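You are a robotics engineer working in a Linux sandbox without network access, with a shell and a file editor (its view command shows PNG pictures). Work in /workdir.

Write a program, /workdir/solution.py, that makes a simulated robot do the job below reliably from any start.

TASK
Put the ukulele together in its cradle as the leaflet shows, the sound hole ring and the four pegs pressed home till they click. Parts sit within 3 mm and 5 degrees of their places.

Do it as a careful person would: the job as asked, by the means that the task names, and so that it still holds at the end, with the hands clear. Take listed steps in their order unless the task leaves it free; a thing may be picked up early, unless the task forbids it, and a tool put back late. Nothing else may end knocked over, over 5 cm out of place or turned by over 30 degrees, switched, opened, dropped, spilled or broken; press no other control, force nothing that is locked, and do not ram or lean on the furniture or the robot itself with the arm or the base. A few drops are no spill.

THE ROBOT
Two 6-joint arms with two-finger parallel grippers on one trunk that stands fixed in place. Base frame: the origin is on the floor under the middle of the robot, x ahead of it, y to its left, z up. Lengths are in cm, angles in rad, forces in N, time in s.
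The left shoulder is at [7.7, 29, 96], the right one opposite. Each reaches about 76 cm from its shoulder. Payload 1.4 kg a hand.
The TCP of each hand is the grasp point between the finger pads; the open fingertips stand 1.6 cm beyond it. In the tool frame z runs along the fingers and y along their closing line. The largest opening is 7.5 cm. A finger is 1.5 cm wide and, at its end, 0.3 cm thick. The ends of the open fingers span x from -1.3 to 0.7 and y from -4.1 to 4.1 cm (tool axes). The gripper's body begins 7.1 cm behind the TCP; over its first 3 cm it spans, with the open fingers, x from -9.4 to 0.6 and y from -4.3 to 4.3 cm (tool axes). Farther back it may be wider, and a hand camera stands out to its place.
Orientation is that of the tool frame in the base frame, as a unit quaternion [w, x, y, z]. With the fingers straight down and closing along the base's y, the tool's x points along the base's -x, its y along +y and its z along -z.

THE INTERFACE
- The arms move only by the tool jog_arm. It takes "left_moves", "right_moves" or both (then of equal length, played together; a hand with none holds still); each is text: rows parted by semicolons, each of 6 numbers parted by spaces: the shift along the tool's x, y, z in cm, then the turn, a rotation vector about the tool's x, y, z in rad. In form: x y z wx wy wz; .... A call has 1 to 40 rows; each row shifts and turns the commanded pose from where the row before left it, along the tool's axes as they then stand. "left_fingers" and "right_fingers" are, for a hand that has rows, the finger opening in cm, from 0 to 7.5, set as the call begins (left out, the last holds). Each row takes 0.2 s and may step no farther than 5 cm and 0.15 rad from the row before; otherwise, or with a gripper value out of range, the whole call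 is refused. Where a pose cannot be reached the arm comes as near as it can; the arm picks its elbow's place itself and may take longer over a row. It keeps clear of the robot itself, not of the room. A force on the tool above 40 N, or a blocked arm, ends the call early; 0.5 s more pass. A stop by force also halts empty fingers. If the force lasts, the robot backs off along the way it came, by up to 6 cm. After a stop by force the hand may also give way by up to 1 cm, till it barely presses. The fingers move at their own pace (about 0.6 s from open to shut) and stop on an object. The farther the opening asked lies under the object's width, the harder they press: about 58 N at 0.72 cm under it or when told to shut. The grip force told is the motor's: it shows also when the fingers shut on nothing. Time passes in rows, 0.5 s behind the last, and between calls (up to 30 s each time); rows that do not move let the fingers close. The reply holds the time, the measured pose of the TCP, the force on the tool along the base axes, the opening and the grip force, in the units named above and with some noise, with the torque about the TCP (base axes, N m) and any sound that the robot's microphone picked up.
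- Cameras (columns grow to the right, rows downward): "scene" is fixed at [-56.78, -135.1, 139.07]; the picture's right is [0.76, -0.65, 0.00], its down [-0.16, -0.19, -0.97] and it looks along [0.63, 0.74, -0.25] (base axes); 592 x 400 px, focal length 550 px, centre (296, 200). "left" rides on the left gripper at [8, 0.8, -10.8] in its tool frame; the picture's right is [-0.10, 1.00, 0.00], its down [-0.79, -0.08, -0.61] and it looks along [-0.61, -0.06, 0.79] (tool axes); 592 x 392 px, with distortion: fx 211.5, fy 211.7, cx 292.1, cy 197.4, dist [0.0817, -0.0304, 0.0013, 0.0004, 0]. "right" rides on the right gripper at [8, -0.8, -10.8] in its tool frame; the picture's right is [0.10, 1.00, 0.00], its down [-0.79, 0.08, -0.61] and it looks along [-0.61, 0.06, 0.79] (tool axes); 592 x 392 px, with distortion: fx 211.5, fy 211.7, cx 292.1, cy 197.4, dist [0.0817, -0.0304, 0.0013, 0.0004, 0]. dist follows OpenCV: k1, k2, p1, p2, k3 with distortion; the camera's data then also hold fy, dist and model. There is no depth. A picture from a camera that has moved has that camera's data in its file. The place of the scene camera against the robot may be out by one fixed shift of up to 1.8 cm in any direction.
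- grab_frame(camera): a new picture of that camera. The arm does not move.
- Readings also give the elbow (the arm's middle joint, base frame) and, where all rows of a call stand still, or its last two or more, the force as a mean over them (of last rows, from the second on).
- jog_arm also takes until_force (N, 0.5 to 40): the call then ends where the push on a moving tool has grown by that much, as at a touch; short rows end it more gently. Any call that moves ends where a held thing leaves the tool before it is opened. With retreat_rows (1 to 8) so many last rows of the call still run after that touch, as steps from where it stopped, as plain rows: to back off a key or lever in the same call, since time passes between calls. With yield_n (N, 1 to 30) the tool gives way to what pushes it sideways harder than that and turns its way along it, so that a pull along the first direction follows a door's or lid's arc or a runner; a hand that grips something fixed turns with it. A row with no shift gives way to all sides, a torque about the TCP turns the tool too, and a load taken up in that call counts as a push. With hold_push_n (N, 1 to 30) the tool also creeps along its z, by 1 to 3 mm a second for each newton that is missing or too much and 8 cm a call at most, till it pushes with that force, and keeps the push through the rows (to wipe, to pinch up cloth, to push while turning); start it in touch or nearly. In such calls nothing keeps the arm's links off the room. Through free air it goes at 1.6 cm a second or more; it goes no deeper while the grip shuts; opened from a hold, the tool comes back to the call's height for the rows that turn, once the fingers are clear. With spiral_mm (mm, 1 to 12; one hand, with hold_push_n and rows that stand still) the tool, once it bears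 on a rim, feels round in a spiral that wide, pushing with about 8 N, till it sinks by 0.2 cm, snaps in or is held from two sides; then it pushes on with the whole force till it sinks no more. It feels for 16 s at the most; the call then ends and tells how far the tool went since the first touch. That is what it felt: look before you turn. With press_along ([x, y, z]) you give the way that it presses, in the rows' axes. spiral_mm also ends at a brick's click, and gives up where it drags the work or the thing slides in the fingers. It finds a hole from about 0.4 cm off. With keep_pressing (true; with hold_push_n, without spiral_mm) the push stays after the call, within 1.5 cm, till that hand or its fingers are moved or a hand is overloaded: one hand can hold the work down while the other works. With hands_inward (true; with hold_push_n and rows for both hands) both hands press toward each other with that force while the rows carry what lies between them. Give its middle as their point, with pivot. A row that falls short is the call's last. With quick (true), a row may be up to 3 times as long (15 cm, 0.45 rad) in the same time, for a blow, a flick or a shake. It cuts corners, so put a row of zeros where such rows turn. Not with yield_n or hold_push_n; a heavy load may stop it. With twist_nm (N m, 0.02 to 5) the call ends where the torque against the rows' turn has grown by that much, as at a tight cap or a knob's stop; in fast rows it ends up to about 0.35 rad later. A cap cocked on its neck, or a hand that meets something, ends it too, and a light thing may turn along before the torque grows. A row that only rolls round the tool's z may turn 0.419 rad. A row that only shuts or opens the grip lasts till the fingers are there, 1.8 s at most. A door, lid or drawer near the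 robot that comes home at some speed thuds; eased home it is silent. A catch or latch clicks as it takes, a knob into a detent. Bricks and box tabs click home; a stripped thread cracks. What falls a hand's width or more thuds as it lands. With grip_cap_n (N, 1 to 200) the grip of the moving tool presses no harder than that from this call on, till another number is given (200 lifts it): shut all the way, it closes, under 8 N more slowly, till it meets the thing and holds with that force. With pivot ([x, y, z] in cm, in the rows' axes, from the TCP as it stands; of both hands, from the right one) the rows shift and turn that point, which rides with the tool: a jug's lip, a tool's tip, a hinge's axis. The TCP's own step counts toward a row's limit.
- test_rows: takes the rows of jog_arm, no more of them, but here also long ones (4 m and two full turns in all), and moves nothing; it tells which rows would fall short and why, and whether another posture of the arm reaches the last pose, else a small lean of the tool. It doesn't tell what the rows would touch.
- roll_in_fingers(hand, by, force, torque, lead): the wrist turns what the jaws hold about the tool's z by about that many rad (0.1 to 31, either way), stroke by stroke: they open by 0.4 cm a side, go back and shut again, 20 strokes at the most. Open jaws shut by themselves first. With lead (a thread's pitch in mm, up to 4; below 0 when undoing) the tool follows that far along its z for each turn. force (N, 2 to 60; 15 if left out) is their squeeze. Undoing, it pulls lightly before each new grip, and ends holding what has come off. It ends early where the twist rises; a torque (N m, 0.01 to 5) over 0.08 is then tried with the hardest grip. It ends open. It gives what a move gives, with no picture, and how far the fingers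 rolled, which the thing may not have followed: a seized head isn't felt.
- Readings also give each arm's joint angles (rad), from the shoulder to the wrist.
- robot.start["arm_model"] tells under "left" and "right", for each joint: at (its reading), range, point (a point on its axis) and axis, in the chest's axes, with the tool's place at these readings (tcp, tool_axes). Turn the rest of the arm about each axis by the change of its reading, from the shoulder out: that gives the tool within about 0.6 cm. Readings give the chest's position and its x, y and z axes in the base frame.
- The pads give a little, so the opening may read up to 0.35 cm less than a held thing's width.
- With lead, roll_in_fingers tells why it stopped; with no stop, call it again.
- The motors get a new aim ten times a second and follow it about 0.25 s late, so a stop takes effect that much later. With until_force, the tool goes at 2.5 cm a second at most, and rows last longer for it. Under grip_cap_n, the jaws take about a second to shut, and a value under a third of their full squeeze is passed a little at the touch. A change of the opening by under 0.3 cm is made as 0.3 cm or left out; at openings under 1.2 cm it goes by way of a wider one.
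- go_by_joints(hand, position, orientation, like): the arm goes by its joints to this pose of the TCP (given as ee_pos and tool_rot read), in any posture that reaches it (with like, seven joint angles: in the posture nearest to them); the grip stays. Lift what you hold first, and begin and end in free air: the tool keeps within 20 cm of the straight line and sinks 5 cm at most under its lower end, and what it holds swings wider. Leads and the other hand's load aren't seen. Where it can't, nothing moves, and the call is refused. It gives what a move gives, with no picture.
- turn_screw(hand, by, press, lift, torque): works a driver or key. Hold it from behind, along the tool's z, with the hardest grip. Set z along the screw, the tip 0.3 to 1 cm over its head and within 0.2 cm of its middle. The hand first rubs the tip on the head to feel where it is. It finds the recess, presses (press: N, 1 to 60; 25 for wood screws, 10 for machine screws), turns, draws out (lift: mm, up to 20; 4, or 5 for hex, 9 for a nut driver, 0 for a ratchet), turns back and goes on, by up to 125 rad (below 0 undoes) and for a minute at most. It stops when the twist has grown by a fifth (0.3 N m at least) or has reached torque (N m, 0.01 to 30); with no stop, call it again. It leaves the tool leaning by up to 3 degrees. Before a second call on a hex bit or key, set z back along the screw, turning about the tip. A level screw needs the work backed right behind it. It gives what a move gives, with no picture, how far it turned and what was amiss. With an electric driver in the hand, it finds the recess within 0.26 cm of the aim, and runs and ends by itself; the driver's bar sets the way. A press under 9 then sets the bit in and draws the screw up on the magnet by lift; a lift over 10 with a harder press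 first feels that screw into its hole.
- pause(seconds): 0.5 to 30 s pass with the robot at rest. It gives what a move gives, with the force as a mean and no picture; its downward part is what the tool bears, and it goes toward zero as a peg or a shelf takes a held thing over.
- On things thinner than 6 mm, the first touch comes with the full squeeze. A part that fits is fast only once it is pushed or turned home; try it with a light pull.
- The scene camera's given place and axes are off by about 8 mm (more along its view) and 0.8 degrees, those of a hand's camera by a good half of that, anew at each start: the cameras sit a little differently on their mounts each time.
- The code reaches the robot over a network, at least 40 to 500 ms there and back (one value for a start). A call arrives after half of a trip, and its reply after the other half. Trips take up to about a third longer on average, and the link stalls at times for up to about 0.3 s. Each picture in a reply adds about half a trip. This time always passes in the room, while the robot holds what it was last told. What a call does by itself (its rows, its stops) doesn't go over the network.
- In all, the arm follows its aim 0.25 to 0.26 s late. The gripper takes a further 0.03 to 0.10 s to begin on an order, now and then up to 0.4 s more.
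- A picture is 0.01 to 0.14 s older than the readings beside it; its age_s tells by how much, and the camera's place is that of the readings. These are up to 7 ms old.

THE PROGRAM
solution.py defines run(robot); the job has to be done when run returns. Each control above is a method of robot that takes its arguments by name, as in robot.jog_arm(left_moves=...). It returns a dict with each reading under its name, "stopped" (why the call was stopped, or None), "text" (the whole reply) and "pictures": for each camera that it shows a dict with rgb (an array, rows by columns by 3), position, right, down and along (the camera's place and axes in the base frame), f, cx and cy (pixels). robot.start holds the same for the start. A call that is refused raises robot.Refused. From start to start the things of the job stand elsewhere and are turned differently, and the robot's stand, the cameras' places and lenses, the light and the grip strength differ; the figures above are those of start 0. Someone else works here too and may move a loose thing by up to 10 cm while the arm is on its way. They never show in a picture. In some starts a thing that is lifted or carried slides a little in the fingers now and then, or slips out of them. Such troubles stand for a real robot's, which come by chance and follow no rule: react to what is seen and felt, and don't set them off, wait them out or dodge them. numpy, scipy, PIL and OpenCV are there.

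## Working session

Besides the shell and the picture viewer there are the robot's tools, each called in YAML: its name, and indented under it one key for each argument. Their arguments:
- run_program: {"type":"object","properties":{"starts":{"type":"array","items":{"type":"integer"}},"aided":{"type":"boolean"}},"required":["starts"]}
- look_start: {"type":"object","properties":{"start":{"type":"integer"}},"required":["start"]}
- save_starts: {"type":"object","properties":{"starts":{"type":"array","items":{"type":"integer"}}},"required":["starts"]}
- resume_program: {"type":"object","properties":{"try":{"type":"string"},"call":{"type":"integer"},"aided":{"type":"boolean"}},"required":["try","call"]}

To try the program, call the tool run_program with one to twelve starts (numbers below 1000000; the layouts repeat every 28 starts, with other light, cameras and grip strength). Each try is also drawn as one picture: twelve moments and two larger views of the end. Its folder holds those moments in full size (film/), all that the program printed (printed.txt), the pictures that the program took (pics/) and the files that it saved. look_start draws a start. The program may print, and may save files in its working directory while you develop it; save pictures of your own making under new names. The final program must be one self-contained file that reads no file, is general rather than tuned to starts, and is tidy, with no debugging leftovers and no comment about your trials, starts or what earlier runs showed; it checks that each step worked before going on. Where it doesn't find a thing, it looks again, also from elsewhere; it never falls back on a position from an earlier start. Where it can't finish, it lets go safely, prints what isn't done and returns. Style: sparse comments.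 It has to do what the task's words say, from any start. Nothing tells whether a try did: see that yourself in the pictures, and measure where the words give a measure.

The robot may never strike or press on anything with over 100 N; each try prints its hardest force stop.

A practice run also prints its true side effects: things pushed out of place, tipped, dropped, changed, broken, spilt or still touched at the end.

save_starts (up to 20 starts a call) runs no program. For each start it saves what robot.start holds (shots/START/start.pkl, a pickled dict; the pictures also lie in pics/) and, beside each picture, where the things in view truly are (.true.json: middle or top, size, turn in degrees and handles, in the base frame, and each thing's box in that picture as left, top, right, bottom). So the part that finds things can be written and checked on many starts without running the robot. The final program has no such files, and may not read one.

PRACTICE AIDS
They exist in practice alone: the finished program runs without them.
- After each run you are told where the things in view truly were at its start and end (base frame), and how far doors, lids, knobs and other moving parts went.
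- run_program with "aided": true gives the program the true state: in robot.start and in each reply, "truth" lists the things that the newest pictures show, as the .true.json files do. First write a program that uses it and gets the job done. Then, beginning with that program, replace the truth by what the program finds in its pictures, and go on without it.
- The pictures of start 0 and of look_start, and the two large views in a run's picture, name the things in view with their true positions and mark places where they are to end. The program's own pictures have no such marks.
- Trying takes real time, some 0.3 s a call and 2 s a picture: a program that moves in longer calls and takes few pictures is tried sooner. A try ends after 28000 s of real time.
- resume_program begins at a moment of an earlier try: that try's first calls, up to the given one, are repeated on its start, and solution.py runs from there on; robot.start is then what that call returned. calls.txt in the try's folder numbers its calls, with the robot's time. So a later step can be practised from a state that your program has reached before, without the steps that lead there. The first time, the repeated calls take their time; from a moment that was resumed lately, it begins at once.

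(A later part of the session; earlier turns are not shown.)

```bash
cd /workdir/dev; cat src/h_scene.py src/g_space.py
```

```text
# ---------------------------------------------------------------- the scene

PARK = ((22, 42, 99), 30, 0)
SEARCHED = ((4, 21), (-10, 22), (-15, -5), (-13, -24), (11, 13), (-5, -46), (3, -25), (12, 0), (-24, 5), (2, -48), (-24, -30), (0, 0))


def poses_of(bodies):
    return {body: (body.T, body.cov) for body in bodies}


def restore(poses):
    for body, (T, cov) in poses.items():
        body.move_to(T)
        body.cov = cov


class Scene:
    """What is known of the kit, and the moves that serve to see it."""

    def __init__(self, robot):
        self.robot, self.arms = robot, [Arm(robot, name) for name in SIDES]
        self.arms[0].partner, self.arms[1].partner = self.arms[::-1]
        self.body = Part('body')
        self.body.found = True
        self.fixtures = [Thing(name, shape, mute=name in ('table', 'rails')) for name, shape in FIXTURES.items()] + [self.body]
        self.parts = [Part(kind) for kind in ('neck', 'fretboard', 'ring', 'bridge', 'peg', 'peg', 'peg', 'peg', 'nut', 'saddle')]
        self.table, self.neck = self.named('table'), self.named('neck')
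        self.views, self.random = [], np.random.default_rng(0)

    def named(self, name):
        return next(thing for thing in self.fixtures + self.parts if thing.name == name)

    def standing(self):
        return [part for part in self.parts if part.found and not part.riding]

    def things(self, arm):
        return self.fixtures + self.standing() + ([arm.held] if arm.held else []) + hand_things(arm.opening)

    def space(self, without=None):
        return Space([(part.shape, part.T) for part in self.standing() if part is not without], self.table.T)

    def picture(self, arm):
        view = View(self.robot.grab_frame(camera=arm.name)['pictures'][arm.name], arm.T, arm.mount)
        view.cov, view.opening = arm.doubt()[1] + spread(.1, .2), arm.opening
        dump(self, arm, view) #DEV
        return view

    def station(self, arm, place, heading, lean):
        """Goes to a pose given in the base frame, well above the table."""
        arm.swing(backward(arm.side, pose(np.multiply(place, (1, arm.side, 1)), leaning(heading * arm.side * DEG, lean * DEG))), 7.5)

    def locate(self, arm):
        """Finds the camera's place on the hand and the board's place before the arm."""
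        for place, lean in (((40, 25, 97), 16), ((36, 18, 102), 10), ((42, 32, 104), 8), ((34, 26, 96), 24)):
            self.station(arm, place, 0, lean)
            view, hand = self.picture(arm), hand_things(arm.opening)
            start, cov = view.T, view.cov
            fingers, mounts, view.mount = hand_things(arm.opening, False), [], np.eye(4)
            for x, z in itertools.product((-.4, .4), (-1.3, 0, 1.3)):
                view.T, view.cov = arm.mount @ pose((0, x, z)), spread(.5, .25)
                mounts.append((agreement(view.fit(fingers, [view], (16, 10, 6, 3, 2)), fingers)[0], view.T))
            share, view.mount = max(mounts, key=lambda mount: mount[0])
            log('mount', share, gap(arm.mount, view.mount)) #DEV
            for seed in range(3 * (share > .75)):
                view.T, view.cov = start, cov
                align_by_colour(view, hand, seed)
                view.cov = spread(1.5, 3)
                view.fit(self.fixtures + hand, [view], (16, 10))
                view.cov = spread(1., 2)
                if agreement(view.fit(self.fixtures + hand, [view], (10, 6, 3)), self.fixtures)[0] > .6:
                    arm.mount = view.mount
                    arm.learn(view.T, view.cov)
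                    arm.mismatches = 0
                    self.views.append(view)
                    log('located', arm.name, arm.errors[:3], arm.errors[3:9] / DEG) #DEV
                    return
        raise Trouble('the board was not found')

    def park(self, arm):
        T = arm.pose_at(backward(arm.side, pose(np.multiply(PARK[0], (1, arm.side, 1)), leaning(PARK[1] * arm.side * DEG, 0))))
        if norm(gap(arm.T, T)[:3]) > 3:
            self.travel(arm, T, alone=False)

    def raised(self, arm, T, height):
        """Joint angles for a pose above T, drawn toward the shoulder as far as the reach demands."""
        inward = unit((shoulder(arm.side) + arm.errors[:3] - T[:3, 3]) * (1, 1, 0))
        options = arm.joints(np.array([moved(T, height * (Z + share * inward)) for share in (0, .15, .3, .6, -.3, -.6)]))
        return options[np.argmax(np.minimum(leeway(options), .1))]

    def travel(self, arm, T, opening=None, alone=True):
        """Takes the hand to a pose, over whatever lies between; to be alone, it sends the other one aside."""
        if alone:
            self.park(arm.partner)
        space, goal = self.space(), arm.joints(T)
        load = apply(arm.held.T, arm.held.shape.points) if arm.held else np.zeros((0, 3))
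        width, best = max(arm.opening, opening or 0), None
        for up, down in sorted(itertools.product((0, 3, 6, 10, 15), repeat=2), key=sum):
            stops = [self.raised(arm, arm.T, up), self.raised(arm, T, down)]
            poses = np.array([arm.pose_at(q) for q in np.linspace(*stops, 4 + int(abs(stops[1] - stops[0]).max() / .06))])
            room = space.room(arm, moved(poses, -1.2 * Z), width, load).min()
            if leeway(stops[1]) > -.05 and (leeway(stops[0]) > -.05 or not up) and (best is None or room > best[0]):
                best = room, up, down, stops
                if room == len(MARGINS):
                    break
        if best is None or best[0] < 1:
            raise Trouble('there is no free way for the %s hand' % arm.name)
        _, up, down, stops = best
        log('travel', arm.name, best[:3], T[:3, 3]) #DEV
        if up:
            arm.line(arm.pose_at(stops[0]), 2.5)
        arm.swing(stops[1] if down else goal, opening)
        if down:
            arm.line(T, 2.)

    def match(self, view, things, free):
        """Fits a view and the free parts; where that is poor, again with a wider reach or with the neck swung in its joint."""
        only = self.fixtures + [thing for part in free for thing in part.group()]
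        before, swinging, best = poses_of([view, *free]), self.neck.seat and self.neck in free, (-1,)
        for reaches, swing in [((12, 6, 3, 2), 0), ((24, 16, 10, 6, 3, 2), 0)] + [((12, 6, 3, 2), a) for a in (-1.2, 1.2, -2.4, 2.4) if swinging]:
            restore(before)
            self.neck.move_to(self.neck.T @ pose(turn=rot(swing * DEG * Z)))
            view.cov = view.cov * (reaches[0] / 12) ** 3
            result = view.fit(things, [view, *free], reaches, only)
            share, count = agreement(result, {*self.fixtures, *(part for part in free if not part.riding and result[part][0] > .5)})
            share = (share * count + .6 * 8) / (count + 8)  # a picture of the bare table neither agrees nor disagrees
            score = min(share, result[self.neck][0] if swinging and result[self.neck][1] > 40 else 1)
            if score > best[0] + .04:
                best = score, share, result, poses_of(before)
            if score > .55:
                break
        restore(best[3])
        return best[1:3]

    def look(self, arm, *focus):
        """Takes a picture and corrects the arm's pose and the near parts' by it; the parts in focus have to show."""
        view, things = self.picture(arm), self.things(arm)
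        riders = [rider for part in [self.body, *self.parts] for rider in part.riders]
        free = [part for part in [self.body, *self.parts] if part in things and part not in riders and
                (part in focus or part.riding or view.range_of(part) < 30)]
        for part in free:
            part.expect(part in focus)
        before = poses_of([view, *free])
        share, result = self.match(view, things, free)
        log('look', arm.name, share, gap(before[view][0], view.T) * (1, 1, 1, 57, 57, 57), *['%s %.2f %d' % (p.name, *result[p]) for p in free]) #DEV
        if share < .45:
            restore(before)
            snap(view, things) #DEV
            arm.mismatches += 1
            raise Trouble('a picture does not match the scene')
        arm.mismatches = 0
        arm.learn(view.T, view.cov)
        self.views = self.views[-5:] + [view]
        if arm.held: log('  held', gap(before[arm.held][0], arm.held.T) * (1, 1, 1, 57, 57, 57), apply(arm.T @ arm.held.T, arm.held.middle), np.arcsin((arm.T @ arm.held.T)[2, :2]) / DEG, truth(arm.held)) #DEV
        for part in free:
            if part is not self.body and not part.seat and result[part][0] < (.35 if part.riding and part.name == 'nut' else .7) and result[part][1] > 12:
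                self.refit(view, things, part, result[part][0], *before[part])
        snap(view, things) #DEV
        for part in focus:
            if not part.found:
                raise Trouble('the %s is not where it was' % part.name)
        return view

    def refit(self, view, things, part, share, T, cov):
        """Tries wider for a part that fits badly, and gives it up if it is clearly gone."""
        best = share, part.T, part.cov
        part.move_to(T)
        part.cov = cov + part.slide(.4, 16) if part.riding else cov
        if not part.riding:
            part.loosen(.4, 6 if part.name not in ('neck', 'fretboard') else 2)
        starts = [(T @ step(d), part.cov) for d in (np.zeros(6), *self.random.multivariate_normal(np.zeros(6), part.cov, 7))]
        starts += [(H, spread(.1, 4)) for H in HOLDERS['peg'] if part.name == 'peg' and not part.riding and norm(gap(H, T)[:3]) < 1]
        for start, part.cov in starts:
            part.move_to(start)
            share = view.fit(things, [part], (10, 6, 3, 2), part.group())[part][0]
            if share > best[0] + .08:
                best = share, part.T, part.cov
        share, T, part.cov = best
        part.move_to(T)
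        there, shown = presence(view, things, part)
        log('  refit', part.name, share, there, shown) #DEV
        if shown > .3 and (share < .35 or share < .55 and there < .4):
            self.lose(part)

    def lose(self, part):
        part.last_seen = next((apply(arm.T, part.place) for arm in self.arms if arm.held is part), part.place)
        part.found, self.views = False, self.views[-1:]

    def face(self, part, view):
        """Turns a part that looks much alike from both sides round, if the picture speaks for that."""
        things, T, options = self.fixtures + self.standing() + hand_things(view.opening), part.T, []
        for turn in HALF_TURNS[:2]:
            part.T, part.cov = T @ turn, part.doubt(.1, 1)
            share = view.fit(things, [part], (3, 2), [part])[part][0]
            options.append((share + min(presence(view, things, part)[0], 1), part.T))
        log('  face', options[0][0], options[1][0]) #DEV
        part.T = options[int(options[1][0] > options[0][0] + .08)][1]

    def guesses(self, part, view, known):
        """Poses that a missing part may have, with the height of what it would lie on: first its holders, then by colour."""
        yield [(T, None) for T in HOLDERS.get(part.name, []) if all(norm(T[:3, 3] - other.T[:3, 3]) > 1 for other in self.standing())]
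        heights = self.space().heights
        for floors in [(0, TABLE_Z)] + [(TOP, TOP + .56)] * (part.handled and part.name != 'neck'):
            evidence, found = unexplained(view, known, part.name in THIN and floors[0] == 0), []
            for floor, turn in itertools.product(floors, RESTING[part.name]):
                allowed = lambda plan: ~kept_out(plan, self.table.T) & ((floor <= 0) | (abs(heights[cells(plan)] - floor) < .35))
                found += [(T, floor) for T in candidates(view, evidence, part.shape, turn, floor, allowed, 4)]
            yield found

    def spot(self, part, view):
        """The best pose that one picture offers for a missing part: its score, the pose, its covariance and flatness."""
        known, best = self.fixtures + self.standing() + hand_things(view.opening), (0,)
        for guesses in self.guesses(part, view, known):
            for part.T, floor in guesses:
                level = part.floor()
                if floor in (0, TABLE_Z) and level not in (floor, None):
                    continue
                part.flat, part.cov = floor is None or level == floor and part.name not in ('neck', 'peg'), part.doubt(.03, .3)
                part.loosen(*((.1, 1) if floor is None else (.6, 3 if part.name in ('neck', 'fretboard') else 9)))
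                share, count = view.fit(known + [part], [part], (4, 2) if floor is None else (10, 6, 3, 2), [part], 2)[part]
                there, shown = presence(view, known + [part], part)
                score = share * min(there / .75, 1) * min(shown / .6, 1) * min(count / 25, 1) * min(42 / view.range_of(part), 1) ** .5
                if kept_out(part.place[:2], self.table.T, 1.3 * (part.name in THIN)) or part.name == 'saddle' and floor is None and there < .7:
                    score = 0
                if score > best[0] and not any(norm(part.place - place) < 1.5 for place in part.not_at):
                    best = score, part.T, part.cov, part.flat
            if best[0] > .75:
                break
        return best

    def viewpoint(self, point, nearest, along):
        """An arm and a pose from which its camera has a free and near view of a point, from above or along a direction."""
        space, options = self.space(), []
        for arm in self.arms:
            heading = np.arctan2(*(point - shoulder(arm.side) - arm.errors[:3])[1::-1])
            draws = self.random.uniform((-.6, -.15, .15, nearest), (.6, .9, .62, 44), (400, 4))
            turns = np.array([leaning(heading + a, lean) for a, lean, _, _ in draws])
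            rays = (turns @ rot(-draws[:, 2:3] * Y))[..., 2]
            poses = np.array([pose(point - d * ray - R @ arm.mount[:3, 3], R) for R, ray, d in zip(turns, rays, draws[:, 3])])
            sight = point - rays[:, None] * np.arange(1.5, 16, .5)[:, None]
            able = (leeway(arm.joints(poses)) > .1) & (space.room(arm, moved(poses, -2.5 * Z), 7.5) == len(MARGINS))
            cost = draws[:, 3] + rays @ (14 * Z if along is None else -45 * along) + 30 * (sight[..., 2] < space.heights[cells(sight)]).any(1) + 5 * abs(draws[:, 0])
            cost += 6 * (norm(arm.T[:3, 3] - poses[:, :3, 3]) > 30) + 12 * (norm(arm.T[:3, 3] - poses[:, :3, 3]) < 5)
            options += [(c, arm, T) for c, T in zip(cost[able], poses[able])]
        if not options:
            raise Trouble('a place cannot be looked at')
        return min(options, key=lambda option: option[0])[1:]

    def look_at(self, point, *focus, nearest=19, along=None):
        arm, T = self.viewpoint(np.array(point, float), nearest, along)
        self.travel(arm, T, 7.5)
        return self.look(arm, *focus)

    def glance(self, point):
        try:
            return [self.look_at(point)]
        except Trouble:
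            if any(arm.mismatches > 1 for arm in self.arms):
                raise
            return []

    def find(self, part, looks=40):
        """Seeks a part in the latest pictures, then in new ones from all over the board.

        A weak find, and a thin part outside its holder, count only if a second picture shows the same.
        """
        places = [np.r_[place, 0] if place[0] < 10 else apply(self.table.T, (*place, 0)) for place in SEARCHED]
        homes = [apply(T, part.middle) for T in HOLDERS.get(part.name, [])]
        if part.last_seen is not None:
            places = sorted(places + [part.last_seen], key=lambda place: norm(place - part.last_seen))
        part.not_at, suspect, views = part.not_at[-2:], None, self.views
        for k in range(looks):
            score, *found = max([(0,)] + [self.spot(part, view) for view in views], key=lambda result: result[0])
            middle = apply(found[0], part.middle) if score > .45 else None
            log('find', part.name, score, middle) #DEV
            again = suspect is not None and middle is not None and norm(middle - suspect) < 1.5
            plain = part.name not in THIN or middle is not None and any(norm(middle - home) < .5 for home in homes)
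            if score > .6 and again or score > .72 and plain:
                part.found, (part.T, part.cov, part.flat) = True, found
                return True
            if suspect is not None:
                part.not_at.append(suspect)
            if k % 14 == 13:
                part.not_at = []
            suspect = None if again else middle
            if suspect is None:
                places.append(places.pop(0))
            views = self.glance(places[-1] if suspect is None else suspect)
        return False


SNAPS = [0] #DEV
DUMPS = [] #DEV
def dump(job, arm, view): #DEV
    DUMPS.append(dict(arm=arm.name, snap=SNAPS[0] + 1, T=view.T, cov=view.cov, mount=view.mount, opening=view.opening, table=job.table.T, parts=[(p.T, p.cov, p.found, p.riding, p.flat, p.seat and job.seats.index(p.seat)) for p in job.parts + [job.body]], truth=TRUTH.get('now'))) #DEV
def snap(view, things): #DEV
    import sys; sys.path.insert(0, '/workdir/dev'); import viz #DEV
    SNAPS[0] += 1; cv2.imwrite('o%03d.jpg' % SNAPS[0], viz.overlay(None, view, things, 2, spacing=3)); log('  snap', SNAPS[0]) #DEV
# ---------------------------------------------------------------- room to move

CELL, CORNER, GRID = .1, np.array([-45, -80]), (800, 1350)
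MARGINS, TRUNK = (.1, .2, .4, .8), (16, 24)
# The leaflet, and the leads that lie on either side of the board: x, y and height.
KEEP_OUT = ((15.5, 19, -34, 9, 4), (19, 30, -34, 9, 25), (-1.2, 30, 29.7, 55, .4), (-1.2, 30, -80, -57.6, .4))


def cells(points):
    i, j = np.moveaxis(((points[..., :2] - CORNER) / CELL).astype(int), -1, 0)
    return np.clip(i, 0, GRID[0] - 1), np.clip(j, 0, GRID[1] - 1)


def stamp(heights, shape, T):
    corners = apply(T, shape.points)
    (i0, i1), (j0, j1) = cells(np.array([corners.min(0) - .3, corners.max(0) + .5]))
    plan = np.stack(np.meshgrid(np.arange(i0, i1), np.arange(j0, j1), indexing='ij'), -1)
    eye = corners.mean(0) + 300 * Z
    rays = np.c_[(plan.reshape(-1, 2) + .5) * CELL + CORNER - eye[:2], np.full(plan.size // 2, -300.)]
    depth = shape.cast(apply(inv(T), eye), rays @ T[:3, :3])[0].reshape(plan.shape[:2])
    heights[i0:i1, j0:j1] = np.maximum(heights[i0:i1, j0:j1], eye[2] - 300 * depth)


def fill(heights, outline, z):
    cv2.fillConvexPoly(heights, np.int32((outline - CORNER) / CELL)[:, ::-1].copy(), float(z))


def fixed_heights():
    heights = np.full(GRID, TABLE_Z, np.float32)
    fill(heights, rectangle(-22.5, 9.5, -54, 26), 0)
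    for name, shape in [*FIXTURES.items(), ('body', SHAPES['body'])]:
        if name not in ('table', 'board'):
            stamp(heights, shape, np.eye(4))
    return heights


def hand_points():
    """Points on the fingertips and on the rest of the hand; the fourth number is the side that they open to."""
    def finger(levels):
        for z, side in itertools.product(levels, (-1, 1)):
            back, thick = (np.interp(z, (-5.5, -1.13, 1.49), values) for values in ((-6.25, -2.84, -.58), (2.56, .73, .26)))
            yield from ((x, side * y, z, side) for x in np.linspace(back, .62, 3 if z > -2 else 4) for y in (0, thick))

    carriers = [(x, side * 3.3, z, side) for x in (-9, -6, -3, .9) for z in (-6, -9) for side in (-1, 1)]
    palm = [(x, y, z, 0) for x in (-9.4, -4, .9) for y in (-4.7, -1.6, 1.6, 4.7) for z in (-7, -10)]
    camera = [(x, y, z, 0) for x, z in ((4, -11), (7, -10), (9, -9.8), (10.4, -11.4), (10, -13)) for y in (-2, 0, 2)]
    return np.array(list(finger((1.49, .9, .1)))), np.array([*finger((-1.13, -2.5, -4, -5.5)), *carriers, *palm, *camera])


FIXED_HEIGHTS = fixed_heights()
TIPS, HULL = hand_points()


class Space:
    """The heights of all that is in the way, widened by several margins."""

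    def __init__(self, placed, table):
        self.heights = FIXED_HEIGHTS.copy()
        for *sides, z in KEEP_OUT:
            fill(self.heights, apply(table, level(rectangle(*sides), 0))[:, :2], z)
        for shape, T in placed:
            stamp(self.heights, shape, T)
        widened = lambda r: cv2.dilate(self.heights, np.ones((2 * round(r / CELL) + 1,) * 2, np.uint8))
        self.fine = [widened(r) - .04 for r in MARGINS]
        self.coarse = [widened(3 * r) + 1.5 * r for r in MARGINS]

    @staticmethod
    def clear(maps, points):
        """How many of the margins each set of points keeps."""
        where = cells(points)
        return sum((points[..., 2] > m[where]).all(-1) for m in maps)

    def room(self, arm, T, opening, load=np.zeros((0, 3))):
        place = lambda p: p @ np.swapaxes(T[:, :3, :3], 1, 2) + T[:, None, :3, 3]
        opened = lambda p: place(p[:, :3] + np.multiply.outer(opening * np.ones(len(T)) / 2, np.outer(p[:, 3], Y)))
        wrist = place(-TOOL[None])
        ahead = unit((wrist - shoulder(arm.side) - arm.errors[:3]) * (1, 1, 0))
        ahead = unit(np.cross(np.cross(T[:, None, :3, 2], ahead), T[:, None, :3, 2]))
        motors = [wrist + reach * ahead + 4 * d for reach in (0, 6) for d in (-Z, X, -X, Y, -Y)]
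        hull = np.concatenate([opened(HULL), *motors], 1)
        at_trunk = (abs(hull[..., :2] - arm.errors[:2]) < TRUNK).all(-1).any(-1)
        return np.minimum(self.clear(self.fine, np.concatenate([opened(TIPS), place(load)], 1)), self.clear(self.coarse, hull)) * ~at_trunk


# ---------------------------------------------------------------- planning

GAP, HOVER = .6, 5.5
FINGERTIPS, TIP = np.array([(0, 0, 1.2)]), np.array([.6, 0, 1.49])
# Fixtures by which a hand can hold the board: the fingertips' place, the width, a cost.
HANDLES = dict(left=[((x, 20.5, .25), 1.6, cost) for x, cost in ((-4.6, .1), (-3.5, 0), (-2.4, .1), (2.8, .3), (4, .3))] + [((-18, 19.5, .2), 1., .8)],
               right=[((x, -27, z), 2.09, .2 * abs(x)) for x in (-1.5, 0, 1.5) for z in (1.8, 2.6)] + [((-16.5, -33, 1.), 2.04, 0)] +
                     [((x + .5, -45.62, .25), .84, -1.5) for x in PEG_RESTS[:2]])
HAND_LINES = (20, -27)
CRAMPED = np.array([np.inf, 2.2, 1, .3, 0])
Route = collections.namedtuple('Route', 'cost arm grasp target')


def opening_for(width, gap=GAP):
    return np.minimum(width + 2 * gap, 7.5)


def strain(arm, poses, checks=()):
    """Cost of holding each of many stacks of tool poses; infinite out of reach or in collision."""
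    slack = np.min([leeway(arm.joints(T)) for T in poses], 0)
    cost = np.where(slack > .02, 14 * np.maximum(.35 - slack, 0) ** 2, np.inf)
    for space, T, opening in checks:
        able = np.isfinite(cost)
        cost[able] += CRAMPED[space.room(arm, T[able], np.broadcast_to(opening, cost.shape)[able])] / len(checks)
    return cost


def strain_lying(arm, grasps, chosen, T, space=None, taking=True):
    """Cost of the chosen grasps on a part that lies at T (one pose or many)."""
    tool = T[..., None, :, :] @ (grasps.approach if taking else grasps.T)[chosen]
    checks = [(space, backed(tool, d), opening_for(grasps.span[chosen])) for d in ((0, 1.2) if space else ())]
    return strain(arm, [tool, backed(tool, HOVER), moved(tool, 2.5 * Z)], checks)


def strain_seated(arm, seat, space):
    """For each grasp, the least cost of fitting the part with it, and the part's turn in the seat for that."""
    grasps, turns = GRASPS[seat.kind], np.array(SYMMETRIES.get(seat.kind, [np.eye(4)]))
    tool = (seat.T @ turns)[:, None] @ grasps.T
    ends = [moved(tool, -d * seat.way) for d in (dict(ring=.6, peg=.9).get(seat.kind, .28), seat.entry + 1)]
    opening = opening_for(grasps.width, .35)
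    leant = (seat.T @ pose(turn=rot(NUT_TILT * (seat.kind == 'nut'))) @ turns)[:, None] @ grasps.T
    cost = strain(arm, [tool, leant, ends[1], backed(ends[0], 3)], [(space, T, opening) for T in ends])
    cost[:, ~grasps.final] = np.inf
    return cost.min(0), turns[cost.argmin(0)]


def free_spots(part, space, turn):
    """Poses in which the part can be put down on the board, and what it costs that they are cramped."""
    points = (part.shape.points - part.middle) @ turn.T
    height = -points[:, 2].min()
    spots = np.array([pose((x, y, height), rot(a * DEG * Z) @ turn) @ pose(-part.middle)
                      for x in np.arange(-19, -8, 2) for y in np.arange(-40, 23, 3) for a in range(0, 360, 30)])
    points = part.shape.points[::1 + len(points) // 150] @ np.swapaxes(spots[:, :3, :3], 1, 2) + spots[:, None, :3, 3]
    on_board = (abs(points[..., :2] - (-13.75, -14)) < (7.75, 39)).all((1, 2))
    room = space.clear(space.coarse, points + 1.25 * Z) * (space.clear(space.fine, points + .1 * Z) == 4) * on_board
    return spots[room > 0], CRAMPED[room[room > 0]] / 2


def lies_on_side(part):
    return part.name in THIN and abs(part.T[2, 2]) < .6


def laid(part):
    """How a part is turned when it is put down. A peg held on edge is leant, so that it topples when let go."""
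    angle = np.sign(part.T[2, 1]) * (60 if part.name == 'peg' else 90) * DEG
    return rot(angle * X) if lies_on_side(part) else RESTING[part.name][0]


def plan(arms, part, seat, space, later=None):
    """The best next move of a part: into its seat, or to a spot on the board from which that is easier.

    With `later`, the arms as they will stand to the board when the part is fitted, it is always to a spot.
    """
    grasps = GRASPS[part.name]
    on_floor = part.points[:, 2].min() < .3
    usable = (grasps.up @ part.T[2, :3] > .6) & (on_floor | (part.T[2, 2] < .97) | (grasps.span == grasps.width))
    if part.name == 'nut' and not on_floor:
        usable &= grasps.width < 3  # by its ends it would take the fretboard along
    upright = np.flatnonzero(usable)
    take, fit, routes = {}, {}, [Route(np.inf, None, None, None)]
    for arm, fitter in zip(arms, later or arms):
        tried = sum(1.2 * (norm(grasps.approach - grasps.approach[k]).sum(1) < 1.2) for other, k in part.tried if other is arm)
        take[arm] = np.full(len(grasps.T), np.inf)
        take[arm][upright] = (grasps.cost + tried)[upright] + strain_lying(arm, grasps, upright, part.T, space)
        cost, turns = strain_seated(fitter, seat, space)
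        k = (take[arm] + cost).argmin()
        routes += [] if later else [Route(take[arm][k] + cost[k], arm, k, (seat, turns[k]))]
        fit[fitter] = cost + grasps.cost + np.where(grasps.up[:, 2] > .6, 0, np.inf)
    best = min(routes, key=lambda route: route.cost)
    if best.cost < 3.5 or seat.holds(part) and (np.isfinite(best.cost) or part.name == 'peg'):
        return best

    def leg(costs, spots, space=None):
        table = np.full((len(spots), len(arms), len(grasps.T)), np.inf)
        for k, (arm, cost) in enumerate(costs.items()):
            chosen = np.argsort(cost)[:60]
            table[:, k, chosen] = cost[chosen] + strain_lying(arm, grasps, chosen, spots, space, False)
        return table.reshape(len(spots), len(arms) * len(grasps.T))

    ways = [(RESTING[part.name][0], fit)]
    if lies_on_side(part) and part.name == 'peg':
        ways = [(laid(part), fit)]
    elif lies_on_side(part):
        raising = (grasps.up @ part.T[2, :3] > .6) & (grasps.T[:, 2, 2] < -.75) & (grasps.width > 3) & (grasps.span == grasps.width)
        ways.append((laid(part), dict.fromkeys(arms, np.where(raising, 8, np.inf))))
    for turn, onward in ways:
        spots, extra = free_spots(part, space, turn)
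        lying = spots @ pose(turn=turn.T) if part.name == 'peg' else spots
        extra = extra + 2.5 + .004 * norm(part.place - spots[:, :3, :3] @ part.middle - spots[:, :3, 3])
        first = np.argsort(extra + leg(take, spots).min(1) + leg(onward, lying).min(1).clip(0, 20))[:80]
        put, total = leg(take, spots[first], space), extra[first] + leg(onward, lying[first], space).min(1).clip(0, 20)
        for spot, costs, rest in zip(spots[first], put, total):
            k, grasp = divmod(costs.argmin(), len(grasps.T))
            routes.append(Route(costs.min() + rest, arms[k], grasp, spot))
    return min(routes, key=lambda route: route.cost)


def vice(side, lean, aside, span, free=0.):
    """The tool's pose, in the axes of a peg's seat, with one fingertip on the shaft inside the slot and the other
    a little lower, beyond the button. `span` is the distance from the slot's wall to the button's end."""
    R = rot(-np.arcsin(.6 / span) * Y) @ np.array([side * Y, side * X, -Z]).T @ rot(lean * DEG * Y)
    return pose((BUTTON_TO_SLOT - 7.3 + free) * X + R @ (aside, -side * (span / 2 + free), -1.84), R)


def plan_haul(arm, shifts, space):
    """The best hold on the board for sliding it along x by two shifts: its cost, shift, pose and width."""
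    shift_at = np.poly1d(np.polyfit(HAND_LINES, shifts, 1))
    options = [(shift_at(place[1]), pose(place - R @ TIP, R), width, cost) for place, width, cost in HANDLES[arm.name]
               for R in (leaning(0, lean * DEG) for lean in range(10, 50, 5))]
    shifts, poses, widths, costs = map(np.array, zip(*options))
    ends = np.array([moved(T, shift * X) for T, shift in zip(poses, shifts)])
    costs = costs - 6 * poses[:, 2, 2] + strain(arm, [backed(T, d) for T in (poses, ends) for d in (0, 3)],
                                                [(space, T, opening_for(widths)) for T in (poses, backed(poses, 1.2))])
    return [values[costs.argmin()] for values in (costs, shifts, poses, widths)]
```

```bash
cd /workdir/dev; grep -n -i "peg\|HEAD_HALF\|BUTTON\|SLOT\|GROOVE\|NECK_PINS" src/b_shapes.py | cut -c1-220; cat src/a_base.py | head -80; cat run_a.py; cat s.sh; cat cfg.txt
```

```text
125:NECK_PINS = (v(-3.31), v(-14.93))
127:GROOVE = (v(-17.87), v(-18.47))
128:HEAD_HALF = 2.3
129:PEG_HOLES = v(-21.18) + v(-2.09) * np.arange(4)
130:PEG_HOLE_Z = v(-0.92)
131:BUTTON_TO_SLOT = 4.03
132:PEG_RESTS = -6.7 + 4.2 * np.arange(4)
168:def peg_rests_shape():
171:    for x in PEG_RESTS:
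191:    half = lambda y: wide + (narrow - wide) * y / GROOVE[0]
194:                      section(GROOVE[0], narrow, v(0.28), v(1.57), v(0.57))], WOOD)
196:    s.box(-narrow, narrow, GROOVE[1], GROOVE[0], -thick, floor, WOOD)
197:    head = mirrored([(narrow, GROOVE[1]), (HEAD_HALF, v(-19.85)), (HEAD_HALF, v(-28.94)), (v(0.74), -30)])
198:    half_slot, y0, y1 = v(1.19), v(-20.19), v(-28.37)
199:    s.prism(head, -thick, 0, WOOD, mirrored([(half_slot - .25, y0), (half_slot, y0 - .25), (half_slot, y1 + .25), (half_slot - .25, y1)]))
200:    for k, y in enumerate(PEG_HOLES):
202:        bushing, bore = (level(circle(r, y, PEG_HOLE_Z), side * HEAD_HALF)[:, [2, 0, 1]] for r in (v(0.58), v(0.36)))
204:    return s.pin(0, NECK_PINS[0], 0).pin(0, NECK_PINS[1], 0).done()
211:    for y in NECK_PINS:
242:def peg_shape():
243:    """Origin: the tip; the peg points along x."""
246:    button = mirrored([(v(0.43), v(-5.12)), (.95, v(-5.69)), (.95, v(-6.88)), (v(0.45), -7.3)])[:, ::-1]
247:    return s.prism(button, -v(0.31), v(0.32), BONE).done()
265:    peg_rests=peg_rests_shape(), nut_holder=holder_shape(-3.5, v(2.31)), saddle_holder=holder_shape(4, v(2.69)),
268:              ring=ring_shape(), bridge=bridge_shape(), saddle=strip_shape(4.4, v(0.3), BONE), peg=peg_shape())
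"""Assembles the ukulele kit.

Lengths are in cm. The world frame is the work board's: its origin lies on the board under the
middle of the body, x points away from the robot, y to the body's tail, z up.
"""
import collections
import copy
import itertools

import cv2
import numpy as np
from scipy.spatial import ConvexHull, cKDTree
from scipy.spatial.transform import Rotation

DEG = np.pi / 180
X, Y, Z = np.eye(3)


def rot(vector):
    return Rotation.from_rotvec(vector).as_matrix()


def rotvec(matrix):
    return Rotation.from_matrix(matrix).as_rotvec()


def pose(place=(0, 0, 0), turn=None):
    T = np.eye(4)
    T[:3, 3] = place
    if turn is not None:
        T[:3, :3] = turn
    return T


def inv(T):
    return pose(-T[:3, :3].T @ T[:3, 3], T[:3, :3].T)


def step(d):
    return pose(d[:3], rot(d[3:]))


def gap(A, B):
    """The shift and turn, in A's axes, that lead from pose A to pose B."""
    D = inv(A) @ B
    return np.r_[D[:3, 3], rotvec(D[:3, :3])]


def apply(T, points):
    return np.asarray(points, float) @ T[:3, :3].T + T[:3, 3]


def backed(T, distance):
    return T @ pose(-distance * Z)


def moved(T, by):
    return pose(by) @ T


def turned_about(point, turn):
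    return pose(point, turn) @ pose(np.negative(point))


def norm(vectors):
    return np.linalg.norm(vectors, axis=-1)


def unit(vectors):
    return vectors / (norm(vectors)[..., None] + 1e-12)


def spread(shift, turn):
    """Covariance of a pose from deviations in cm and degrees."""
    return np.diag(np.r_[np.broadcast_to(shift, 3), np.broadcast_to(turn, 3) * DEG] ** 2)


LOG = open('log.txt', 'w') if __name__ != 'S' else None #DEV
def log(*a): #DEV
    if LOG: print(*[np.array2string(np.asarray(x), precision=2, suppress_small=True, max_line_width=200, floatmode='fixed') if isinstance(x, (float, np.ndarray, np.floating)) else x for x in a], file=LOG, flush=True) #DEV
_run=run; _Job=Job
def run(robot):
    import traceback,pickle,os,time
    global checkpoint,Job
    class Count:
        n=0; start=robot.start; Refused=robot.Refused; pics=0; k=0
        def __getattr__(s,k):
            def f(**a):
                if os.path.exists('STOP'): raise Stop
                Count.n+=1; Count.pics+=k=='grab_frame'; r=getattr(robot,k)(**a)
                if r.get('truth'): TRUTH['now']=r['truth']['things'] if isinstance(r['truth'],dict) else r['truth']
                return r
            return f
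    t0=time.time(); cfg=eval(open('/workdir/dev/cfg.txt').read()); cfg={**cfg.get('all',{}),**cfg.get(int(os.getcwd().split('start')[-1]),{})}
    TRUTH['also']=cfg.get('also',('body',))
    class Stop(Exception): pass
    global log
    log0=log
    def log(*a):
        log0(*a); Count.tr=getattr(Count,'tr',0)+(a[0]=='TROUBLE')
        if Count.tr>cfg.get('troubles',99) and a[0]=='TROUBLE': raise Stop
    def checkpoint(job):
        Count.k+=1; P=job.parts+[job.body]
        pickle.dump(dict(n=Count.n,k=Count.k,table=job.table.T,hauls=job.hauls,clicked=[s.felt for s in job.seats],arms=[{a:v for a,v in vars(x).items() if a not in('robot','held','partner')} for x in job.arms],
            parts=[dict({a:v for a,v in vars(p).items() if a not in('shape','seat','riders','tried')},seat=p.seat and job.seats.index(p.seat),riders=[job.parts.index(r) for r in p.riders]) for p in P]),open('ck%d.pkl'%Count.k,'wb'))
        done=sum(bool(s.part) for s in job.seats)
        log('CHECKPOINT',Count.k,'done',done,'call',Count.n,'pics',Count.pics,'t',int(time.time()-t0))
        pickle.dump(DUMPS,open('dumps.pkl','wb'))
        if done>=cfg.get('stop',99) or Count.k>=cfg.get('stopk',99): raise Stop
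    if cfg.get('ck'):
        d=pickle.load(open(cfg['ck'],'rb')); Count.n=d['n']; Count.k=d['k']-2; Arm.__init__=lambda s,r,n:vars(s).update(d['arms'][n=='right'],robot=r,held=None)
        def Job(r):
            job=_Job(r); job.table.T=d['table']; job.hauls=d['hauls']; job.located=set(job.arms)
            for s,c in zip(job.seats,d['clicked']): s.felt=c
            for p,v in zip(job.parts+[job.body],d['parts']):
                vars(p).update(v,seat=None if v['seat'] is None else job.seats[v['seat']],riders=[job.parts[r] for r in v['riders']])
                if p.seat: p.seat.part=p
            exec(cfg.get('code',''),globals(),locals())
            return job
    try: _run(Count())
    except Stop: pass
    except Exception: print(traceback.format_exc()[-500:])
    pickle.dump(DUMPS,open('dumps.pkl','wb'))
#!/bin/bash
# s.sh run-glob [pattern] : short summary
for d in /workdir/runs/$1; do echo == $d; cat $d/printed.txt | tail -3; sed 's/  */ /g; s/\[ /[/g; s/, /,/g' $d/log.txt | grep "${2:-^TROUBLE\|^ROUTE\|^RELEASED\|^PRESSED\|^PEG\|^ASKEW\|^HAULED\|^INSPECT\|^ !}" | cut -c1-${3:-170}; done
{'all':dict(also=('neck',),troubles=7)}
```

```bash
cd /workdir/dev; ./s.sh '042_start6' 'TROUBLE|ROUTE peg|RELEASED peg|PEG|SQUEEZE| squeeze|wobble|insert peg|CHECKPOINT' 230 | tail -70
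```

```text
== /workdir/runs/042_start6
```

```bash
cd /workdir/dev; ./s.sh '042_start*' 'TROUBLE\|ROUTE peg\|RELEASED peg\|PEG\|SQUEEZE\| squeeze\|wobble\|insert peg\|CHECKPOINT 9\|CHECKPOINT 10' 200 | tail -90; sed -n 240,250p src/b_shapes.py
```

```text
RELEASED peg False T[43.8,-20.6,79.3] y-93.0 t96 T[48.8,-14.2,78.7] y-95.0 t1
ROUTE peg 1.90 right lean/tilt [-52.50 0.00] [-7.04 0.00 1.09] [-4.07 -33.15 4.61] True
wobble 1.50 2.93 [-0.00 0.03 -0.06] T[44.1,-20.7,79.5] y-94.0 t92 T[48.9,-14.2,78.7] y-94.0 t1
wobble 2.50 2.69 [0.00 0.01 -0.11] T[44.0,-20.6,79.2] y-94.0 t95 T[48.9,-14.1,78.7] y-94.0 t2
wobble 3.50 2.79 [-0.00 -0.00 0.18] T[43.9,-20.6,79.2] y-94.0 t95 T[48.9,-14.1,78.7] y-94.0 t2
wobble 2.50 2.92 [-0.00 -0.02 0.29] T[44.1,-20.6,79.3] y-94.0 t93 T[48.9,-14.1,78.7] y-94.0 t1
RELEASED peg False T[43.4,-20.5,79.1] y-96.0 t99 T[48.8,-14.1,78.7] y-95.0 t0
SQUEEZE 2.50 right (-1,np.float64(0.0),0.3) 7.18
RELEASED peg False T[43.4,-20.5,79.1] y-96.0 t99 T[48.8,-14.1,78.7] y-95.0 t0
ROUTE peg 2.47 right lean/tilt [-15.00 0.00] [-6.61 0.00 1.30] [-4.16 -33.00 4.51] True
TROUBLE fill the peg was missed
ROUTE peg 0.08 right lean/tilt [-15.00 0.00] [-6.61 0.00 1.30] [-2.40 -47.98 1.61] True
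insert peg 0 0 5.44 [0.00 -0.02 -0.03] [-5.44 -0.01 -0.02 0.30] T[41.2,-20.4,79.7] y-95.0 t92 T[48.9,-14.1,78.7] y-95.0 t1
insert peg 0 0.18 4.44 [-0.00 0.01 0.26] [-4.43 0.03 0.32 0.96] T[42.3,-20.4,80.0] y-95.0 t91 T[48.9,-14.1,78.7] y-95.0 t1
insert peg 0 -0.18 5.71 [0.00 -0.04 -0.12] [-5.71 -0.05 -0.10 0.53] T[41.0,-20.4,79.6] y-94.0 t92 T[48.9,-14.1,78.7] y-95.0 t1
insert peg 0.20 0.05 4.92 [-0.01 0.19 0.10] [-4.92 0.17 0.14 0.74] T[41.8,-20.3,79.8] y-94.0 t91 T[48.9,-14.1,78.7] y-95.0 t1
insert peg -0.20 0.05 4.71 [0.02 -0.71 0.12] [-4.71 -0.66 0.18 1.44] T[42.0,-21.1,79.8] y-95.0 t91 T[48.9,-14.1,78.7] y-95.0 t1
insert peg 0.15 0.32 4.47 [-0.00 0.17 0.31] [-4.47 0.15 0.35 0.92] T[42.3,-20.3,79.8] y-94.0 t91 T[48.9,-14.1,78.6] y-95.0 t1
insert peg -0.15 0.32 4.49 [0.01 -0.21 0.32] [-4.49 -0.20 0.39 1.18] T[42.3,-20.7,79.9] y-95.0 t91 T[48.9,-14.1,78.7] y-95.0 t1
insert peg 0.20 -0.25 4.43 [-0.03 0.97 -0.21] [-4.43 0.93 -0.21 1.65] T[42.5,-19.6,79.3] y-94.0 t92 T[48.9,-14.1,78.7] y-94.0 t1
insert peg -0.20 -0.25 5.60 [0.01 -0.23 -0.35] [-5.60 -0.26 -0.30 0.98] T[41.2,-20.7,79.3] y-94.0 t91 T[48.9,-14.1,78.7] y-94.0 t1
TROUBLE fill the peg does not go in
ROUTE peg 1.27 right lean/tilt [-15.00 0.00] [-6.61 0.00 1.30] [-14.90 -24.94 0.72] True
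insert peg 0 0 5.26 [-0.00 0.11 -0.06] [-5.26 0.09 0.00 1.02] T[41.6,-20.3,79.5] y-94.0 t90 T[48.9,-14.1,78.7] y-94.0 t1
insert peg 0 0.18 4.65 [0.00 -0.02 0.10] [-4.65 -0.05 0.11 0.51] T[42.2,-20.5,79.8] y-94.0 t94 T[48.9,-14.1,78.6] y-95.0 t1
insert peg 0 -0.18 5.75 [0.00 -0.12 -0.29] [-5.75 -0.14 -0.23 1.03] T[41.2,-20.5,79.2] y-94.0 t91 T[48.9,-14.1,78.7] y-95.0 t1
insert peg 0.20 0.05 5.10 [-0.01 0.27 0.17] [-5.09 0.23 0.22 1.04] T[41.8,-20.2,79.7] y-94.0 t91 T[48.9,-14.1,78.7] y-95.0 t1
insert peg -0.20 0.05 4.62 [0.02 -0.57 -0.05] [-4.62 -0.57 0.03 1.37] T[42.3,-21.0,79.5] y-95.0 t91 T[48.9,-14.1,78.7] y-95.0 t1
insert peg 0.15 0.32 4.61 [-0.00 0.09 0.43] [-4.61 0.12 0.50 1.43] T[42.3,-20.3,80.0] y-95.0 t91 T[48.9,-14.1,78.7] y-95.0 t1
insert peg -0.15 0.32 4.11 [-0.00 -0.03 -0.96] [-4.06 -0.09 -0.31 10.29] T[42.3,-20.6,79.9] y-95.0 t91 T[48.9,-14.1,78.7] y-95.0 t1
insert peg 0.20 -0.25 5.34 [-0.00 0.12 -0.27] [-5.34 0.08 -0.27 0.54] T[41.1,-20.3,79.5] y-94.0 t87 T[48.9,-14.1,78.7] y-95.0 t1
insert peg -0.20 -0.25 4.46 [0.02 -0.66 -0.51] [-4.46 -0.62 -0.41 1.66] T[42.0,-21.1,79.3] y-95.0 t86 T[48.9,-14.1,78.7] y-95.0 t1
TROUBLE fill the peg does not go in
ROUTE peg 2.47 right lean/tilt [-15.00 0.00] [-6.61 0.00 1.30] [-14.82 -24.94 0.45] True
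insert peg 0 0 5.81 [-0.01 0.26 -0.10] [-5.81 0.20 -0.04 1.27] T[41.1,-20.2,79.3] y-93.0 t87 T[48.9,-14.1,78.7] y-95.0 t1
insert peg 0 0.18 5.25 [-0.01 0.21 0.03] [-5.25 0.16 0.09 1.19] T[41.6,-20.2,79.4] y-93.0 t87 T[48.9,-14.1,78.7] y-95.0 t1
insert peg 0 -0.18 5.76 [-0.00 0.07 -0.36] [-5.76 0.05 -0.28 1.30] T[41.1,-20.3,79.1] y-93.0 t87 T[48.9,-14.1,78.7] y-95.0 t1
insert peg 0.20 0.05 4.54 [-0.00 0.08 -0.15] [-4.54 0.07 -0.08 1.20] T[42.3,-20.4,79.3] y-94.0 t87 T[48.9,-14.1,78.7] y-95.0 t1
insert peg -0.20 0.05 4.22 [0.00 -0.04 0.13] [-4.22 -0.07 0.19 1.15] T[42.6,-20.6,79.6] y-93.0 t88 T[48.9,-14.1,78.7] y-94.0 t1
insert peg 0.15 0.32 3.05 [0.00 -0.05 0.13] [-3.05 -0.01 0.22 1.58] T[43.8,-20.7,79.6] y-95.0 t87 T[48.9,-14.2,78.7] y-95.0 t0
RELEASED peg False T[43.8,-20.7,79.3] y-94.0 t95 T[48.9,-14.2,78.7] y-95.0 t0
ROUTE peg 1.36 right lean/tilt [-52.50 0.00] [-7.04 0.00 1.09] [-4.23 -33.21 4.65] True
wobble 1.50 3.07 [0.00 0.05 0.60] T[44.0,-20.7,79.3] y-94.0 t93 T[48.9,-14.2,78.6] y-94.0 t1
wobble 2.50 2.97 [-0.00 0.07 -0.46] T[44.1,-20.6,79.3] y-94.0 t93 T[48.9,-14.1,78.6] y-95.0 t1
wobble 3.50 2.96 [-0.00 0.09 -0.52] T[44.1,-20.6,79.2] y-94.0 t94 T[48.9,-14.1,78.6] y-95.0 t1
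wobble 2.50 3.04 [0.00 0.09 -0.57] T[44.0,-20.6,79.3] y-94.0 t94 T[49.0,-14.1,78.7] y-94.0 t1
RELEASED peg False T[43.5,-20.5,79.2] y-95.0 t98 T[48.9,-14.1,78.7] y-95.0 t0
SQUEEZE inf left (1,np.float64(-45.0),0) 7.17
TROUBLE fill the peg cannot be pressed home
CHECKPOINT 10 done 6 call 1665 pics 174 t 2190
ROUTE peg 2.56 right lean/tilt [-52.50 0.00] [-7.04 0.00 1.09] [-4.17 -33.14 4.64] True
insert peg 0 0 1.95 [-0.01 0.23 2.60] [-1.72 0.21 1.33 20.56] T[44.9,-20.5,80.7] y-96.0 t107 T[48.9,-14.1,78.7] y-95.0 t0
insert peg 0 0.18 4.57 [0.00 -0.04 -0.33] [-4.56 -0.05 -0.11 3.65] T[42.3,-20.6,79.3] y-93.0 t86 T[48.9,-14.1,78.7] y-94.0 t1
insert peg 0 -0.18 4.68 [0.00 -0.00 -0.52] [-4.67 0.06 -0.43 1.70] T[42.3,-20.5,79.1] y-95.0 t88 T[48.9,-14.1,78.7] y-94.0 t1
TROUBLE fill the right arm was stopped: stopped in row 2 (right hand): the held thing left the tool; the commanded pose is now the measured one
ROUTE peg 0.07 right lean/tilt [-15.00 0.00] [-6.61 0.00 1.30] [1.72 -47.97 1.59] True
TROUBLE fill there is no free way for the right hand
ROUTE peg 0.07 right lean/tilt [-15.00 0.00] [-6.61 0.00 1.30] [1.72 -47.97 1.59] True
TROUBLE fill there is no free way for the right hand
== /workdir/runs/042_start6
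TROUBLE fill a pose is out of reach of the left arm
TROUBLE fill the right arm was stopped: stopped in row 4 (right hand): the arm was blocked (hand on something outside); the commanded pose is now the measured one
TROUBLE fill a pose is out of reach of the left arm
TROUBLE fill the saddle is not where it was
TROUBLE fill the saddle is not where it was
CHECKPOINT 9 done 6 call 962 pics 109 t 1337
ROUTE peg 0.18 right lean/tilt [0.00 0.00] [-6.43 0.00 1.20] [-6.61 -47.84 1.59] True
insert peg 0 0 2.89 [-0.00 0.00 -0.14] [-2.89 0.05 -0.04 1.83] T[44.3,-26.0,79.6] y-95.0 t88 T[49.3,-19.5,78.6] y-94.0 t0
RELEASED peg False T[44.3,-26.0,79.3] y-95.0 t95 T[49.3,-19.5,78.7] y-94.0 t0
SQUEEZE 2.20 right (1,np.float64(0.0),0) 7.16
 squeeze 6.74 0 [-0.11 -0.06 -0.08 -0.06 -0.10 0.19] T[44.4,-25.9,79.5] y-97.0 t88 T[49.2,-19.5,78.6] y-95.0 t0
 squeeze 6.35 0 [-0.10 -0.13 -0.10 0.12 0.05 0.12] T[44.7,-25.9,79.6] y-97.0 t88 T[49.1,-19.5,78.6] y-95.0 t1
 squeeze 6.14 0 [-0.12 -0.13 -0.10 0.06 -0.05 -0.05] T[44.9,-25.9,79.6] y-96.0 t88 T[49.1,-19.5,78.6] y-95.0 t1
 squeeze 6.05 1 [-0.14 -0.15 -0.10 0.05 -0.10 -0.27] T[45.0,-26.0,79.6] y-96.0 t88 T[49.1,-19.5,78.6] y-95.0 t1
 squeeze 5.89 0 [-0.13 -0.06 -0.17 -0.29 -0.08 -0.55] T[45.2,-26.0,79.6] y-96.0 t89 T[49.2,-19.5,78.6] y-95.0 t0
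 squeeze 5.58 0 [-0.11 -0.13 -0.20 -0.18 -0.01 -0.55] T[45.5,-26.0,79.6] y-96.0 t88 T[49.1,-19.5,78.6] y-95.0 t1
 squeeze 5.31 0 [-0.17 -0.13 -0.22 -0.18 -0.10 -0.48] T[45.7,-26.0,79.6] y-96.0 t88 T[49.1,-19.5,78.6] y-95.0 t1
 squeeze 4.93 0 [-0.19 -0.14 -0.25 -0.20 -0.16 -0.47] T[46.1,-26.1,79.6] y-95.0 t89 T[49.1,-19.5,78.7] y-95.0 t0
 squeeze 4.51 0 [-0.21 -0.17 -0.26 0.00 -0.24 -0.36] T[46.4,-26.1,79.6] y-95.0 t89 T[49.0,-19.5,78.7] y-95.0 t0
 squeeze 4.16 0 [-0.23 -0.14 -0.29 0.09 -0.31 -0.25] T[46.8,-26.2,79.6] y-95.0 t89 T[49.0,-19.5,78.7] y-95.0 t0
PEG True T[46.8,-26.2,79.6] y-95.0 t89 T[49.0,-19.5,78.7] y-95.0 t0
RELEASED peg True T[46.8,-26.2,79.6] y-95.0 t89 T[49.0,-19.5,78.7] y-95.0 t0
CHECKPOINT 10 done 7 call 1040 pics 118 t 1452
ROUTE peg 0.00 right lean/tilt [0.00 0.00] [-6.43 0.00 1.20] [-2.43 -47.93 1.66] True
insert peg 0 0 2.85 [0.00 -0.00 -0.09] [-2.85 0.06 0.00 1.75] T[44.1,-30.2,79.6] y-95.0 t89 T[49.3,-19.6,78.7] y-94.0 t0
RELEASED peg False T[47.2,-26.3,79.5] y-94.0 t90 T[49.3,-19.6,78.7] y-94.0 t0
ROUTE peg 0.46 right lean/tilt [-37.50 0.00] [-6.87 0.00 1.26] [-3.90 -37.46 4.59] True
TROUBLE fill the peg is not where it was
TROUBLE fill the right arm was stopped: out of reach
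TROUBLE fill the peg is not where it was


def peg_shape():
    """Origin: the tip; the peg points along x."""
    turned = ((0, v(0.2)), (v(-0.27), v(0.29)), (v(-4.35), v(0.34)), (v(-4.38), v(0.53)), (v(-4.67), v(0.52)), (-5.1, v(0.41)))
    s = Shape().loft([level(circle(r), x)[:, [2, 0, 1]] for x, r in turned], BLACK)
    button = mirrored([(v(0.43), v(-5.12)), (.95, v(-5.69)), (.95, v(-6.88)), (v(0.45), -7.3)])[:, ::-1]
    return s.prism(button, -v(0.31), v(0.32), BONE).done()


def finger_shape(side):
```

```bash
cd /workdir/dev; tail -22 /workdir/runs/042_start20/log.txt | sed 's/  */ /g' | cut -c1-220; tail -8 /workdir/runs/042_start20/calls.txt | cut -c1-300; ls /workdir/runs/042_start20 | grep -v '^o[0-9]'; cat rep.py
```

```text
 settle 0 0.37
 settle 1 0.16
 settle 2 0.32
 settle 3 0.11
look right 0.79 [ 0.02 -0.03 0.03 -0.02 0.05 -0.03] body 0.84 55 neck 0.74 226 peg 0.91 56 peg 0.71 40
 held [-0.00 -0.03 0.01 -0.10 -0.09 -0.17] [ -6.66 -33.26 4.53] [-0.10 -0.20] T[41.0, -20.4, 79.4] y-94.0 t89 T[48.9, -14.1, 78.7] y-94.0 t1
 snap 218
 settle 0 0.25
 settle 1 0.13
 settle 2 0.10
 settle 3 0.24
 settle 4 0.09
 adv 3.64 0 0.00 [-0.00 -0.01 -0.08] [ -2.90 -32.95 4.60] [-0.04 0.16 -0.01] T[41.2, -20.3, 79.5] y-94.0 t89 T[48.9, -14.1, 78.7] y-94.0 t1
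 adv 3.46 0.25 0.08 [-0.00 0.03 -0.25] [ -2.73 -32.91 4.43] [ 0.09 0.38 -0.49] T[41.3, -20.3, 79.4] y-94.0 t89 T[48.9, -14.1, 78.7] y-94.0 t1
 adv 3.20 0.25 0.06 [ 0.00 -0.03 -0.04] [ -2.46 -32.95 4.64] [ 0.07 -0.03 0.02] T[41.6, -20.3, 79.5] y-94.0 t89 T[48.9, -14.1, 78.7] y-94.0 t1
 adv 3.05 0.25 0.17 [ 0.00 -0.07 -0.10] [ -2.31 -32.99 4.58] [ 0.27 0.17 -0.06] T[41.7, -20.4, 79.5] y-94.0 t89 T[48.9, -14.1, 78.7] y-94.0 t1
 ! stopped in row 2 (right hand): the held thing left the tool; the commanded pose is now the measured one
TROUBLE fill the right arm was stopped: stopped in row 2 (right hand): the held thing left the tool; the commanded pose is now the measured one
ROUTE peg 0.07 right lean/tilt [-15.00 0.00] [-6.61 0.00 1.30] [ 1.72 -47.97 1.59] True
TROUBLE fill there is no free way for the right hand
ROUTE peg 0.07 right lean/tilt [-15.00 0.00] [-6.61 0.00 1.30] [ 1.72 -47.97 1.59] True
TROUBLE fill there is no free way for the right hand
1840 2197.3 s jog_arm
1841 2198.3 s jog_arm
1842 2199.2 s jog_arm
1843 2200.4 s jog_arm
1844 2201.4 s jog_arm
1845 2203.4 s jog_arm
1846 2204.6 s jog_arm
1847 2205.6 s jog_arm
calls.txt
ck1.pkl
ck10.pkl
ck11.pkl
ck12.pkl
ck13.pkl
ck14.pkl
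ck2.pkl
ck3.pkl
ck4.pkl
ck5.pkl
ck6.pkl
ck7.pkl
ck8.pkl
ck9.pkl
dumps.pkl
film
film.png
log.txt
pics
printed.txt
solution.py
"""offline replay of one picture of a run"""
import pickle,glob,json,os,sys,numpy as np,cv2,build,viz
from PIL import Image
S=build.module()
class R:
    def __init__(s,run):
        s.d='/workdir/runs/'+run; s.D=pickle.load(open(s.d+'/dumps.pkl','rb'))
        s.pics=sorted([f for f in glob.glob(s.d+'/pics/*.png') if not os.path.basename(f).startswith('000')],key=lambda f:int(os.path.basename(f).split('_')[0]))
    def index(s,snap): return max(i for i,d in enumerate(s.D) if d['snap']==snap)
    def load(s,snap):
        i=s.index(snap); d=s.D[i]; f=s.pics[i]; p=json.load(open(f[:-4]+'.json')); p=dict(p.get('camera',p)) if isinstance(p.get('camera'),dict) else p
        p['rgb']=np.array(Image.open(f).convert('RGB'))
        if 'cx' not in p: print(p.keys())
        v=S.View(p,d['T'],d['mount']); v.cov=d['cov']; v.opening=d['opening']
        job=S.Job.__new__(S.Job); S.Arm.__init__=lambda a,r,n:vars(a).update(name=n,held=None,opening=d['opening'],mismatches=0); S.Job.__init__(job,None)
        job.table.T=d['table']; arm=job.arms[d['arm']=='right']
        for q,(T,cov,found,riding,flat,seat) in zip(job.parts+[job.body],d['parts']):
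            q.T,q.cov,q.found,q.riding,q.flat=T,cov,found,riding,flat
            if seat is not None:
                q.seat=job.seats[seat]; q.seat.part=q
                if seat: q.seat.carrier.riders.append(q)
            if riding and norm3(q)<15 and (arm.held is None): arm.held=q
        job.picture=lambda a:v; arm.learn=lambda *a:None; S.Arm.T=property(lambda a:v.T)
        S.snap=lambda *a:None
        return job,arm,v,d
def norm3(q): return np.linalg.norm(q.T[:3,3])
```

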